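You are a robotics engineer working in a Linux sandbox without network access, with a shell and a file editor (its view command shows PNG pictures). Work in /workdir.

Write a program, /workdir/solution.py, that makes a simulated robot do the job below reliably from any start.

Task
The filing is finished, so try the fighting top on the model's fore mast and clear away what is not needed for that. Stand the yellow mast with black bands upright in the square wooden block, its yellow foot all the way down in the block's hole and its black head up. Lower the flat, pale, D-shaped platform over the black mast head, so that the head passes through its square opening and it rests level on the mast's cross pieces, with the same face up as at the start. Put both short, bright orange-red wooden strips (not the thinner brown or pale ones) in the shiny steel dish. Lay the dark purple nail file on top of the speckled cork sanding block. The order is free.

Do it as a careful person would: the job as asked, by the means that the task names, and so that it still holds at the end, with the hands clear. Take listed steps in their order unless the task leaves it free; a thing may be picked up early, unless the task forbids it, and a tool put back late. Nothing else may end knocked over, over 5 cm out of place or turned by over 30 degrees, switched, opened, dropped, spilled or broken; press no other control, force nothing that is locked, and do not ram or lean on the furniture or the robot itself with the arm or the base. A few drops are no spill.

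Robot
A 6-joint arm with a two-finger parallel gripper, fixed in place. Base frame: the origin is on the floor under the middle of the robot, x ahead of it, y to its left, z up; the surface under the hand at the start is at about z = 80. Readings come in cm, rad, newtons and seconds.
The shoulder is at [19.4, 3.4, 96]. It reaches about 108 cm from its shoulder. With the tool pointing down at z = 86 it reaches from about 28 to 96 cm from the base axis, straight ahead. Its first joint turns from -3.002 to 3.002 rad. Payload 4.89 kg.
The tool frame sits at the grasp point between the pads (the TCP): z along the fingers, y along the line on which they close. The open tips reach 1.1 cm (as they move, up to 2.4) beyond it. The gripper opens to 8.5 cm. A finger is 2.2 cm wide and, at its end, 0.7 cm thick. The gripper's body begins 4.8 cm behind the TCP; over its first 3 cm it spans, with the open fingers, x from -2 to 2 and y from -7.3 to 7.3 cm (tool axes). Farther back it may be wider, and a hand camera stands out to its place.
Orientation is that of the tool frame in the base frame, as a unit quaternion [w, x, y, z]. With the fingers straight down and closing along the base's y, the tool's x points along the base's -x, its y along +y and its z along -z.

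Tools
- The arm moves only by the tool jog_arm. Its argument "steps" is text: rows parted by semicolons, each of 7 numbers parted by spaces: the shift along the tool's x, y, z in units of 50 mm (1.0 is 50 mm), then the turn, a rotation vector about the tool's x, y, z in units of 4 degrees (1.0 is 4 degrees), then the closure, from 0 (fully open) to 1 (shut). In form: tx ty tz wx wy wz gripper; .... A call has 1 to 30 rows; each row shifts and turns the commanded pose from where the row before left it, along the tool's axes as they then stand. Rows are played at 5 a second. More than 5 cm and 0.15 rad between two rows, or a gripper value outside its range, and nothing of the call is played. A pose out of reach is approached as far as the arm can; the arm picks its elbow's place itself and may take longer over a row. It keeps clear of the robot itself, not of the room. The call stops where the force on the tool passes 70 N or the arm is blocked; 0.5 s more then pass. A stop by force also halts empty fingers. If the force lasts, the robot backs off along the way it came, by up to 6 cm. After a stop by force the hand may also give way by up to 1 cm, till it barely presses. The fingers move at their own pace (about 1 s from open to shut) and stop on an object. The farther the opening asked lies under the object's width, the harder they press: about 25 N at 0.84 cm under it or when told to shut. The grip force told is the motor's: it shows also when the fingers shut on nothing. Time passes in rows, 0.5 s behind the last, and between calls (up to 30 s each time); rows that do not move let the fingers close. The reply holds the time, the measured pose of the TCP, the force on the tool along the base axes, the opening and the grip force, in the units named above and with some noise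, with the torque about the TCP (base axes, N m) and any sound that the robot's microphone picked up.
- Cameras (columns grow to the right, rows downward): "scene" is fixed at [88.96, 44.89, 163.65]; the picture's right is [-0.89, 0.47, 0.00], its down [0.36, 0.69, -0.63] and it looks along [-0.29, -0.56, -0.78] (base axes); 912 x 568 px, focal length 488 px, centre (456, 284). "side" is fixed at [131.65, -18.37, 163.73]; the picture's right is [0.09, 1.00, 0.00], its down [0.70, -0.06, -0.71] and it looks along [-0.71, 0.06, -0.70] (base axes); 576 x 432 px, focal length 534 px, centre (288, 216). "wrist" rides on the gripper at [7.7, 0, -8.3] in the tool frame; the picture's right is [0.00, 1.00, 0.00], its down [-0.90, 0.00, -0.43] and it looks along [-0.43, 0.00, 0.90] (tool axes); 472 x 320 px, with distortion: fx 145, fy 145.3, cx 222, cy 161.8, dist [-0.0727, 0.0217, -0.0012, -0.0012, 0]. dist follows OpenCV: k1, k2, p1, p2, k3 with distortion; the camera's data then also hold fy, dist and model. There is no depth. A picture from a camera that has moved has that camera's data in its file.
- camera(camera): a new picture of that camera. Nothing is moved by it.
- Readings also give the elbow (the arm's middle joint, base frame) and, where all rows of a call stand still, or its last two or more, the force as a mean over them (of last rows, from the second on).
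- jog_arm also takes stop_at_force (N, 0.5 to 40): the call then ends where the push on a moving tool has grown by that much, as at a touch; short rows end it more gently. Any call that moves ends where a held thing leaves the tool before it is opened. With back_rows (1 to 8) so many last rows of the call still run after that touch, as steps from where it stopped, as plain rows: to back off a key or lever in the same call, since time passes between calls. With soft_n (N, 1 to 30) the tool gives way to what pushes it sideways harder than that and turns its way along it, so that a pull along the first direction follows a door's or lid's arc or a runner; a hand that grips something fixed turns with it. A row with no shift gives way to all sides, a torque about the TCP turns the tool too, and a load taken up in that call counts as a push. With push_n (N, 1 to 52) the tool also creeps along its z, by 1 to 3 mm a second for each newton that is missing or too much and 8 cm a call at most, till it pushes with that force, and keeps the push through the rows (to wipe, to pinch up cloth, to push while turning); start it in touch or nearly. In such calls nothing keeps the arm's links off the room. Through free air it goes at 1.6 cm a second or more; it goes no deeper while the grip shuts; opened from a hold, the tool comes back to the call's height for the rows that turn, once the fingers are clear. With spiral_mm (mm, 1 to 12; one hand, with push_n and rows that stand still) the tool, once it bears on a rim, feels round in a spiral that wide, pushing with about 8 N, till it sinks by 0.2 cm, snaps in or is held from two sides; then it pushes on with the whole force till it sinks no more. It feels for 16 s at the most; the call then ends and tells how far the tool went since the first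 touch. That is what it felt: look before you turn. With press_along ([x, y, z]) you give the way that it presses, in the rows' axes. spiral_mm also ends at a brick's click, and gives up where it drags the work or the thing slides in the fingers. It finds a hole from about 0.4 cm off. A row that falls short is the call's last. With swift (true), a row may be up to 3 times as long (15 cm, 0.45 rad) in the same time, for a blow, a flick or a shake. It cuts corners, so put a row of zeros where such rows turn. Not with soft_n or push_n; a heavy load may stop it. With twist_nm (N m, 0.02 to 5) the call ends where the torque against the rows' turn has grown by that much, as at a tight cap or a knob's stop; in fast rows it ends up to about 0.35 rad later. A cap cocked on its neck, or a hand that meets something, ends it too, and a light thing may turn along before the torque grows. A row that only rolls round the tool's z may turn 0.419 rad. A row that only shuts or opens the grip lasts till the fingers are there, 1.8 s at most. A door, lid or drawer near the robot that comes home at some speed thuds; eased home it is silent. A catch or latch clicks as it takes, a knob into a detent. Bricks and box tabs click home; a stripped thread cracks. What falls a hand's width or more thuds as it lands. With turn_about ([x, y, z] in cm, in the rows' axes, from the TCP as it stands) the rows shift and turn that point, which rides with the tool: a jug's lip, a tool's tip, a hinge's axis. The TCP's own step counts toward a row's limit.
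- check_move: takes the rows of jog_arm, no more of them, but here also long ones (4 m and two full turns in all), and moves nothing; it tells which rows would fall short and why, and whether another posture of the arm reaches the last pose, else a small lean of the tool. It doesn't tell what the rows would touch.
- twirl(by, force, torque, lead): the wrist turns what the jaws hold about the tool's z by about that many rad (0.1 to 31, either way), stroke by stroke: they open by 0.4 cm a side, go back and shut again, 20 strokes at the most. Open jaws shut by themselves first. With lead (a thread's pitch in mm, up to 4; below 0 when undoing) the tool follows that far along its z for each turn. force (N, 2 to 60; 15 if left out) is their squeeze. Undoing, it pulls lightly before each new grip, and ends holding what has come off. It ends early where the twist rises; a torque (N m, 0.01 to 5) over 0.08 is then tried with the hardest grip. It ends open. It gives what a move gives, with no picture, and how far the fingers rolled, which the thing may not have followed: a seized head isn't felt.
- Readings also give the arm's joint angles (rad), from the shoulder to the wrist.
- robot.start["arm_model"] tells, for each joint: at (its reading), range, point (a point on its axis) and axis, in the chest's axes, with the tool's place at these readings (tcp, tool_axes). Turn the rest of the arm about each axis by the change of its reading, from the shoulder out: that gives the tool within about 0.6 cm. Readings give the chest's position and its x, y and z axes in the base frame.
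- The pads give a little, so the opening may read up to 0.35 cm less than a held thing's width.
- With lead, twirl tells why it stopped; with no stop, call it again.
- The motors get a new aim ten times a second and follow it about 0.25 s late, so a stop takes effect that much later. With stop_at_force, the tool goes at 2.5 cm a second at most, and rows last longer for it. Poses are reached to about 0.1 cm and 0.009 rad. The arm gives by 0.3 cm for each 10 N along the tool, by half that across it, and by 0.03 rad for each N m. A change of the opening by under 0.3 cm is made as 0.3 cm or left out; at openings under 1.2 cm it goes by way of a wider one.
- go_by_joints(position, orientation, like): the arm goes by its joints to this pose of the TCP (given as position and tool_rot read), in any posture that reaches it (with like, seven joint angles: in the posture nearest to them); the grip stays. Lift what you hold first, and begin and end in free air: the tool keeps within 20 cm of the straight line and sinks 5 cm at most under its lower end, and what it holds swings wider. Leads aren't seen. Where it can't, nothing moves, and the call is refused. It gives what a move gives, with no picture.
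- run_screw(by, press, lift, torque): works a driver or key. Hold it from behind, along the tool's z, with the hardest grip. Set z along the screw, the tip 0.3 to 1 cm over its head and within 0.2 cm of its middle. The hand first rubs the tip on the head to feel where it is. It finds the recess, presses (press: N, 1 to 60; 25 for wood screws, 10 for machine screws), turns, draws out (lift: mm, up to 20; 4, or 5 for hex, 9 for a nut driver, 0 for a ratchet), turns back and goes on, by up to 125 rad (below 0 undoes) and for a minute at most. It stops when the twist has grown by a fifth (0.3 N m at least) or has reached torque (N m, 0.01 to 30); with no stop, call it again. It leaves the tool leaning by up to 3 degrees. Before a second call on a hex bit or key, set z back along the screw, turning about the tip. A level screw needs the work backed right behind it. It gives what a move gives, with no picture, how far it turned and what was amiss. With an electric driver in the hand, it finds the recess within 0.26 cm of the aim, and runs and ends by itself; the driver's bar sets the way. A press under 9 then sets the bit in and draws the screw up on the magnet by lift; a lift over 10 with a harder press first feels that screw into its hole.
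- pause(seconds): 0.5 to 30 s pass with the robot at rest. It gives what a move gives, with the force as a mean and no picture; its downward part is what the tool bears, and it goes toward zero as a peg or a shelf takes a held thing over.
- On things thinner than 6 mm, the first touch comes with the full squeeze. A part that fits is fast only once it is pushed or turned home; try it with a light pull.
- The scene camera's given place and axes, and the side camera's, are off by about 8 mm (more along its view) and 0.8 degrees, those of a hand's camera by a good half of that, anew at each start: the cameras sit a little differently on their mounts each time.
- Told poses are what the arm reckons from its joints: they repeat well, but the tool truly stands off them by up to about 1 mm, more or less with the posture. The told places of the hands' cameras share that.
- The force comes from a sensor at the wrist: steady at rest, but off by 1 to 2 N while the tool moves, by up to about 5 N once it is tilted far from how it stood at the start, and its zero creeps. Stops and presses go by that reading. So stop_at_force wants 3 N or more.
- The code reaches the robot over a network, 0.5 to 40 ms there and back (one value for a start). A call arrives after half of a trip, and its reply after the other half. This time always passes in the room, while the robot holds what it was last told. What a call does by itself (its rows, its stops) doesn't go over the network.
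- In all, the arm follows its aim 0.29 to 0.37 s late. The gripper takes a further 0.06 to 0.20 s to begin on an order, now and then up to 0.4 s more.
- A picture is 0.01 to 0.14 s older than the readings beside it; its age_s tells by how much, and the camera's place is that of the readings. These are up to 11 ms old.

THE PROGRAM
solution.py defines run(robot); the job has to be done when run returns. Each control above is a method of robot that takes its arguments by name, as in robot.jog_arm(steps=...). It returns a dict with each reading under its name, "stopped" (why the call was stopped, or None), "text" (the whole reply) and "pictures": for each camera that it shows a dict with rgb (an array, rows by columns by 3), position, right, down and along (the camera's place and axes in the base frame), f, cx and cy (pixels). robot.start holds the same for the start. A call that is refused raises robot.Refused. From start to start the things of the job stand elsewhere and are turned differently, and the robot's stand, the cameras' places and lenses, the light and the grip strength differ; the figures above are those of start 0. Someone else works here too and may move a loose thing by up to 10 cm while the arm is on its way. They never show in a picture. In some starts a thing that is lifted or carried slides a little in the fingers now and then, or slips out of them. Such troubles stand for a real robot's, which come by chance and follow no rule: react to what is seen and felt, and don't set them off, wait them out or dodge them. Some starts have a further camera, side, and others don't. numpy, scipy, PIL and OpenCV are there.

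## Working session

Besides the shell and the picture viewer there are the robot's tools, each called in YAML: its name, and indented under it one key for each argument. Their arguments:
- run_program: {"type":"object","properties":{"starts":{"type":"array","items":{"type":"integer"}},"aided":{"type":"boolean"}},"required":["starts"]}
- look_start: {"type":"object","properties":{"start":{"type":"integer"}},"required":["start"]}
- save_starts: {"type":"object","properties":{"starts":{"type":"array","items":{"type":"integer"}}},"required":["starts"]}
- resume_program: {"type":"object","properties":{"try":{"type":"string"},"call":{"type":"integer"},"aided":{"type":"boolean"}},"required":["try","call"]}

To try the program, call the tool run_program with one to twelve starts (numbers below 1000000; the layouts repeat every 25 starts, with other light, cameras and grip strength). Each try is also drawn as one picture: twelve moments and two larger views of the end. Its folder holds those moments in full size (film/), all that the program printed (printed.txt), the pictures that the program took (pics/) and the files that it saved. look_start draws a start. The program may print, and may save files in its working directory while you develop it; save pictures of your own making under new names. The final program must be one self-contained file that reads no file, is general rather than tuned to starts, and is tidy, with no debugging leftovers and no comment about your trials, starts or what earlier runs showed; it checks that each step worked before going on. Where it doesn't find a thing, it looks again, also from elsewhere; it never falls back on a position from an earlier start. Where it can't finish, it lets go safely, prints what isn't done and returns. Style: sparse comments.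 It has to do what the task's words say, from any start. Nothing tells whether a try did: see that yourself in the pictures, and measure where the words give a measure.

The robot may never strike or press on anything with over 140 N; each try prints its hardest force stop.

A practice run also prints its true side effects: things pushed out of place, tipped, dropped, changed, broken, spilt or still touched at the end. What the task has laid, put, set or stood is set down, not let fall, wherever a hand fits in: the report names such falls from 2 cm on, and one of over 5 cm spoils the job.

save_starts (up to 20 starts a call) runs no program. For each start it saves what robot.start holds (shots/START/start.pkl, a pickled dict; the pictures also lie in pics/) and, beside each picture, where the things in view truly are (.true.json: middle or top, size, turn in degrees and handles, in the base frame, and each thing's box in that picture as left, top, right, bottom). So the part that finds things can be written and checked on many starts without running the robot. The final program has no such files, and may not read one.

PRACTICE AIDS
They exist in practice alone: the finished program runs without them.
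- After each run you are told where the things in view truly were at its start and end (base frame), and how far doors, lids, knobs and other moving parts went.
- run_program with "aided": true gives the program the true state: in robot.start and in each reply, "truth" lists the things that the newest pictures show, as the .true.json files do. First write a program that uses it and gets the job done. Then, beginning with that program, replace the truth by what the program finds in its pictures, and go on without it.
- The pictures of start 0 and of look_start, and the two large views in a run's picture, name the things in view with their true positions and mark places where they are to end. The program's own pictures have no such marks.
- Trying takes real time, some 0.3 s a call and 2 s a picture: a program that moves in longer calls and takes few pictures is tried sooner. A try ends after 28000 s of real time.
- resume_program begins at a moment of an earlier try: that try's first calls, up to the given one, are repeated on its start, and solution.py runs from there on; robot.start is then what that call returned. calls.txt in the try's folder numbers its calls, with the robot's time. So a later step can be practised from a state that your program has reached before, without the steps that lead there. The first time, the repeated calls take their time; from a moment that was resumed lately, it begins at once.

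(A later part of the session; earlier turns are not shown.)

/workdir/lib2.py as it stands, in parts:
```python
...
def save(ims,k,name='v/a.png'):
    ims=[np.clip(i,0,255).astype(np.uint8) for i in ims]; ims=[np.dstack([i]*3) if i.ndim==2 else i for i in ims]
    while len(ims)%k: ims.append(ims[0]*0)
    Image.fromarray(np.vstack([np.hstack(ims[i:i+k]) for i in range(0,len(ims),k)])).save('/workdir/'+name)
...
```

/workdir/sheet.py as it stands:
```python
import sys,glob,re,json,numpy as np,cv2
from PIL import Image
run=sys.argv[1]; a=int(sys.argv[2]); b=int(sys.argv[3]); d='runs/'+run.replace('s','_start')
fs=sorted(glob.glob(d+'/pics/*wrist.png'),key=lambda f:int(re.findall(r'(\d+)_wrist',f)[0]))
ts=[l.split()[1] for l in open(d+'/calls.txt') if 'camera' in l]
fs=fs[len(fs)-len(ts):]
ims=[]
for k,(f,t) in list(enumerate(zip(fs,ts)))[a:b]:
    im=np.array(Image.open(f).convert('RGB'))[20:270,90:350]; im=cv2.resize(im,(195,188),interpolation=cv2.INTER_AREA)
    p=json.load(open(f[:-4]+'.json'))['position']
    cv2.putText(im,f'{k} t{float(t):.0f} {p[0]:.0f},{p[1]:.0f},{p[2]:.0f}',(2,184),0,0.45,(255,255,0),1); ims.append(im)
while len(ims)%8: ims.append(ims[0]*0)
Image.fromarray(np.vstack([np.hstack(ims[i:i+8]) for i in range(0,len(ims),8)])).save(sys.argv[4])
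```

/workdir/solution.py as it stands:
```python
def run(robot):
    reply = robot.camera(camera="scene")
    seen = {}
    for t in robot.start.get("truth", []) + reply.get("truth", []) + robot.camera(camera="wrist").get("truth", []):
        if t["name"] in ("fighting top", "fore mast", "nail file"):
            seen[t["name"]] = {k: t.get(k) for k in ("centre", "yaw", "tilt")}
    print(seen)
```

```bash
cd /workdir && cp final_keep.py solution.py && md5sum solution.py && for r in 035s15 035s16 035s18 036s21 036s22 036s23; do python3 sheet.py $r 8 48 v/$r.png; done; python3 - <<'E'
from PIL import Image
import numpy as np
for out,rs in (('a',('035s15','035s16')),('b',('035s18','036s21')),('c',('036s22','036s23'))):
    im=np.vstack([np.array(Image.open(f'/workdir/v/{r}.png')) for r in rs]); im=Image.fromarray(im); im.resize((int(im.width*.8),int(im.height*.8)),Image.LANCZOS).save(f'/workdir/v/{out}.png')
E
```

```text
555b634fcd4973318bfb0c57be76dcce  solution.py
```

```bash
cd /workdir && md5sum solution.py runs/036_start24/solution.py && ls -l v/a.png v/b.png v/c.png && python3 sheet.py 035s19 8 32 v/d.png
```

```text
555b634fcd4973318bfb0c57be76dcce  solution.py
555b634fcd4973318bfb0c57be76dcce  runs/036_start24/solution.py
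-rw-r--r-- 1 agent agent 2533788 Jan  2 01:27 v/a.png
-rw-r--r-- 1 agent agent 2667491 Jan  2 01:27 v/b.png
-rw-r--r-- 1 agent agent 2839685 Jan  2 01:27 v/c.png
```

View /workdir/v/a.png

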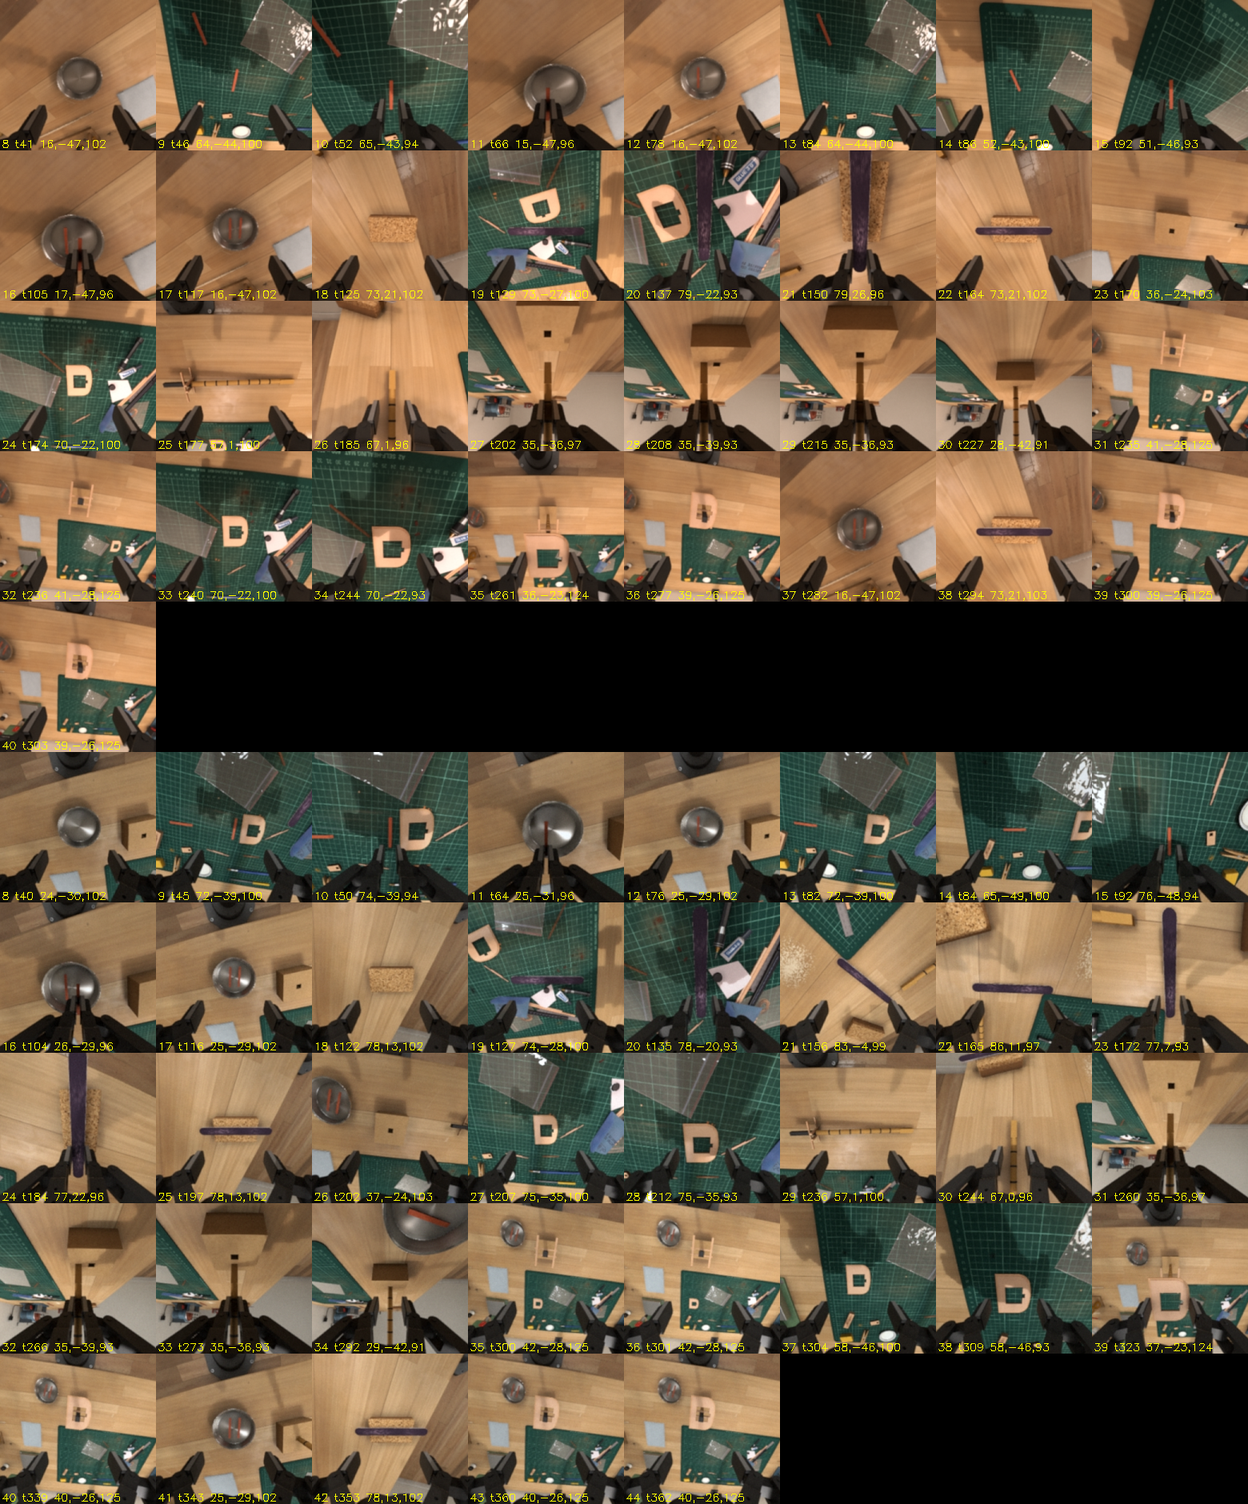

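View /workdir/v/b.png

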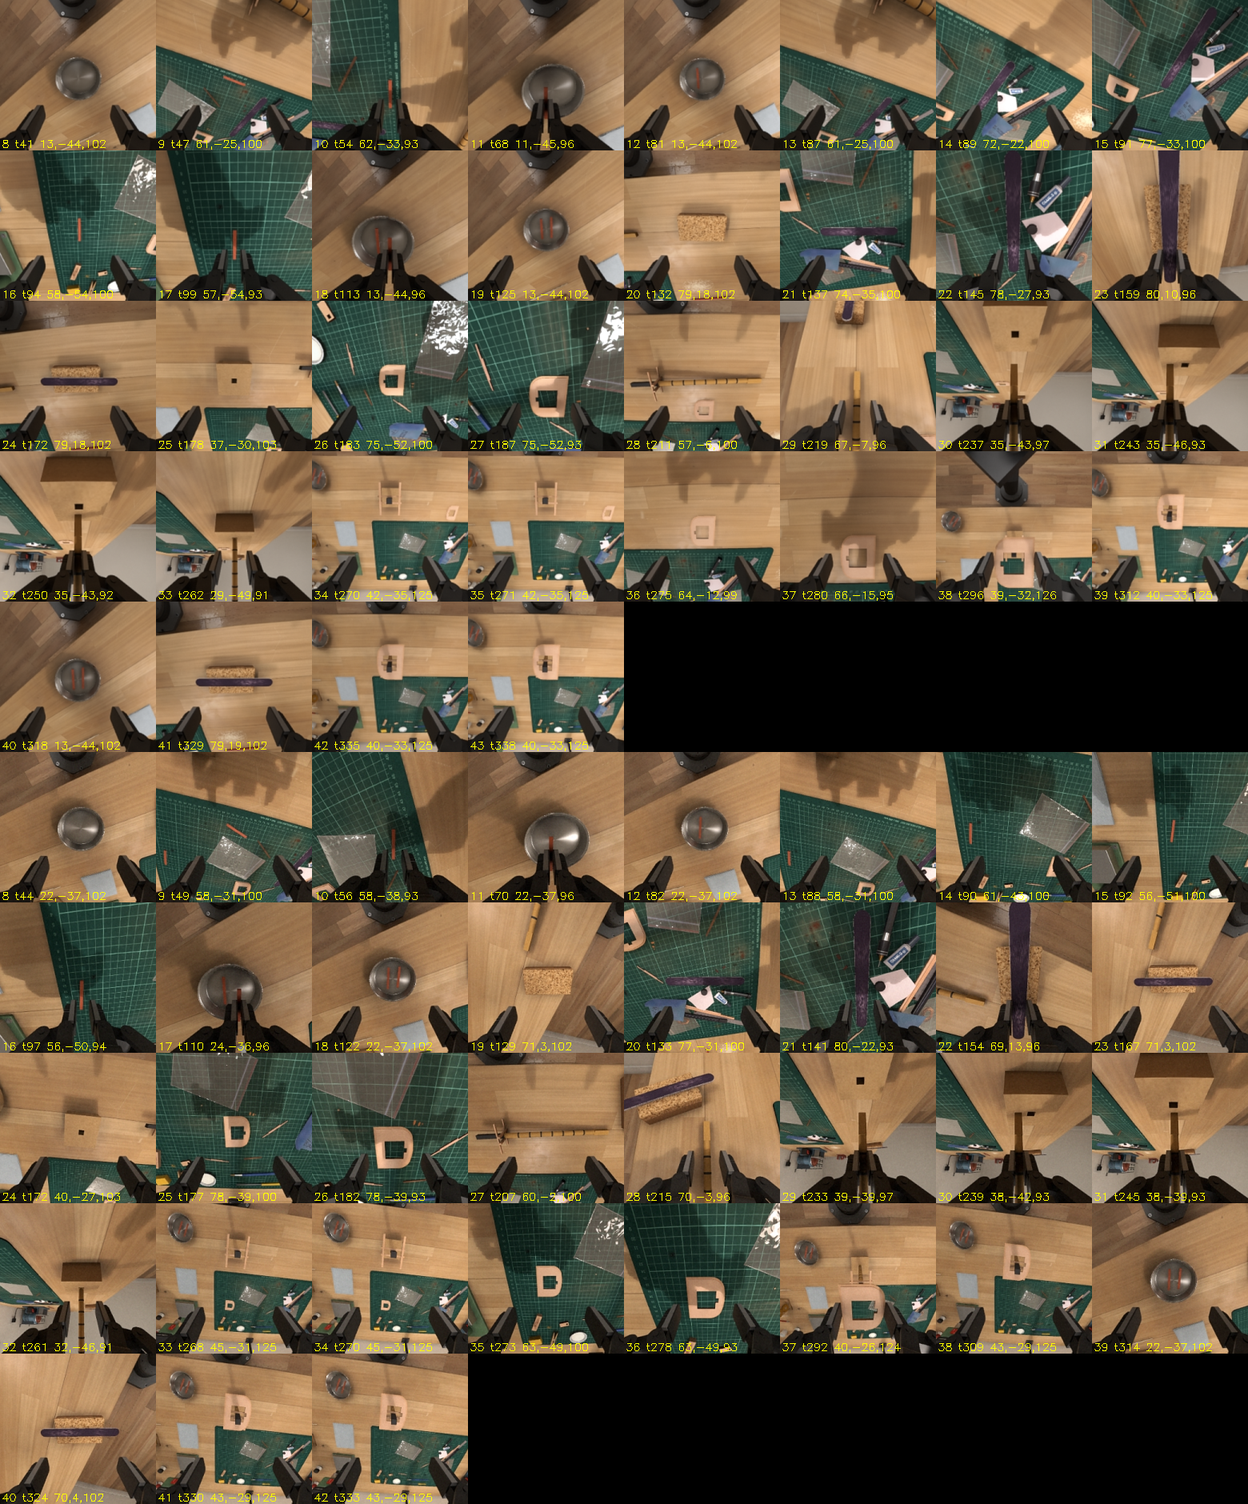

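View /workdir/v/c.png

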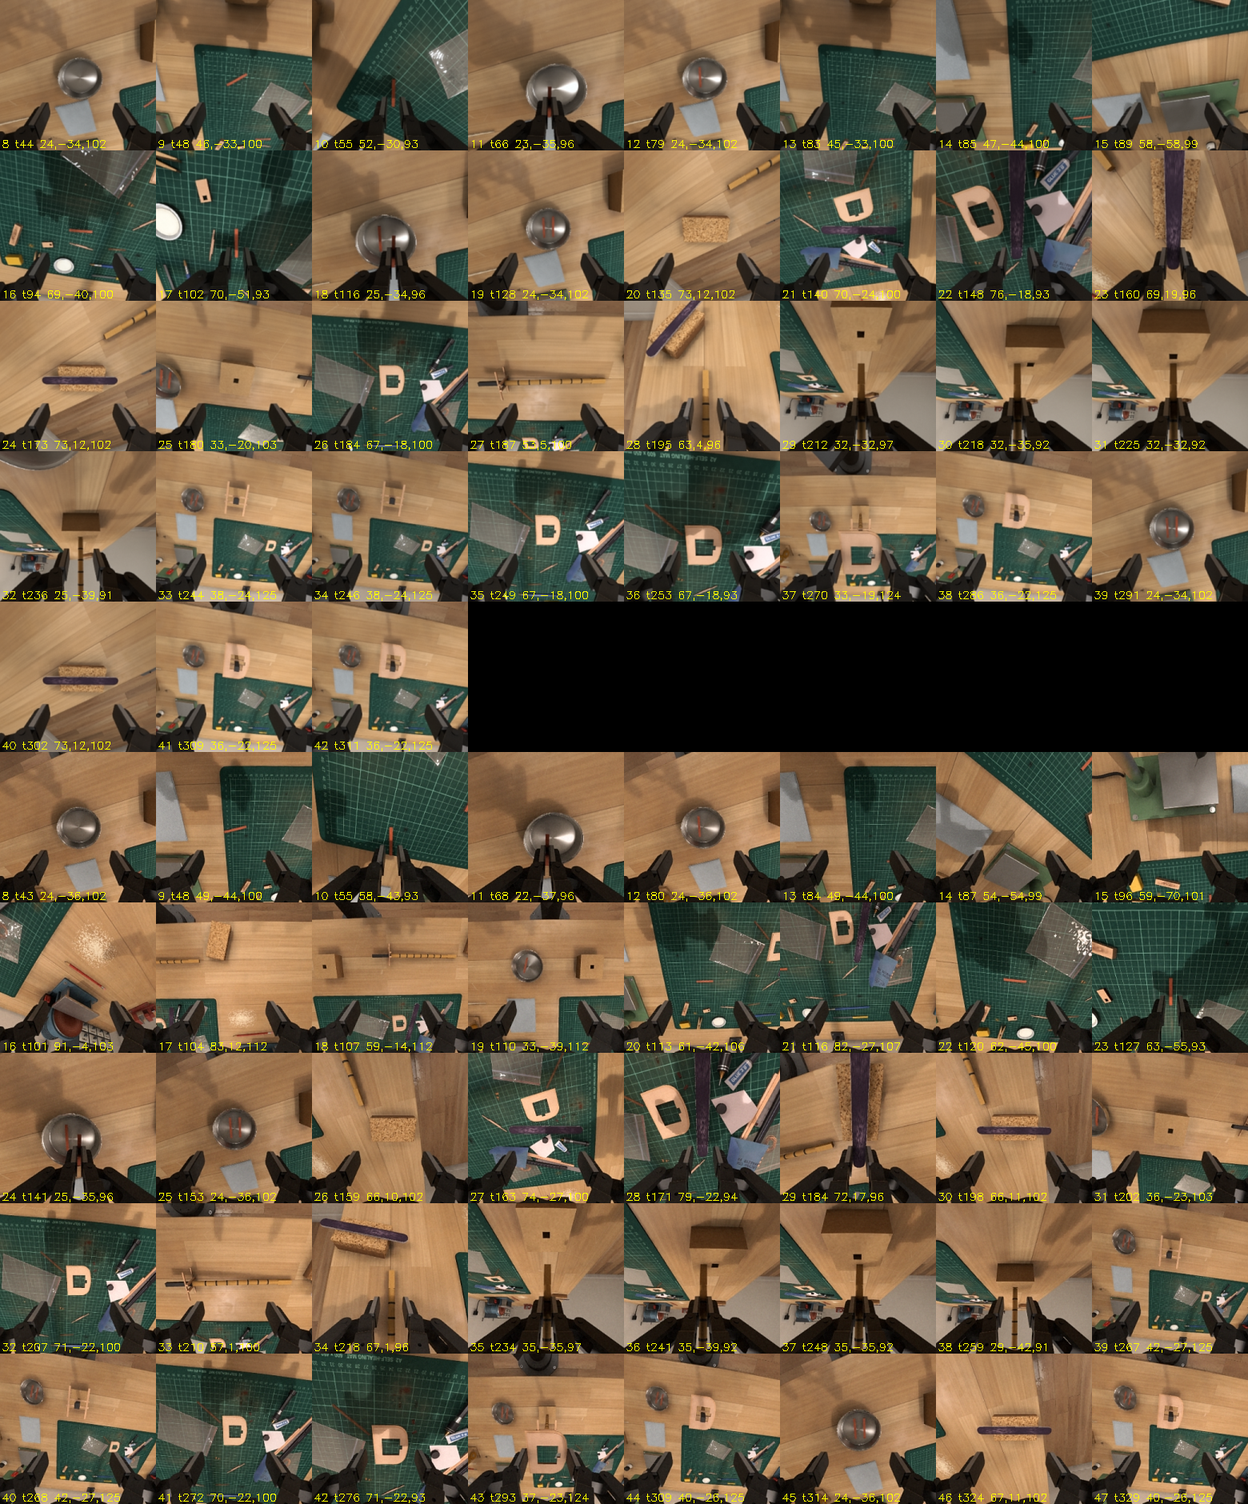

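View /workdir/v/d.png

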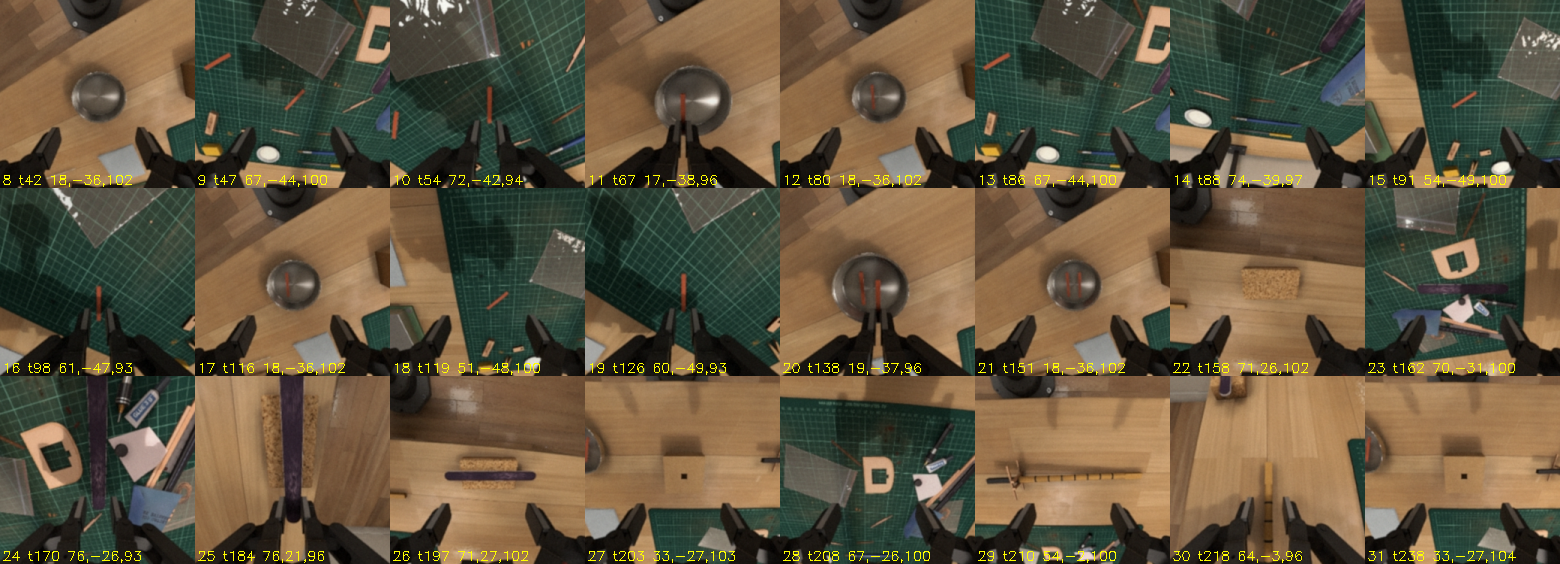

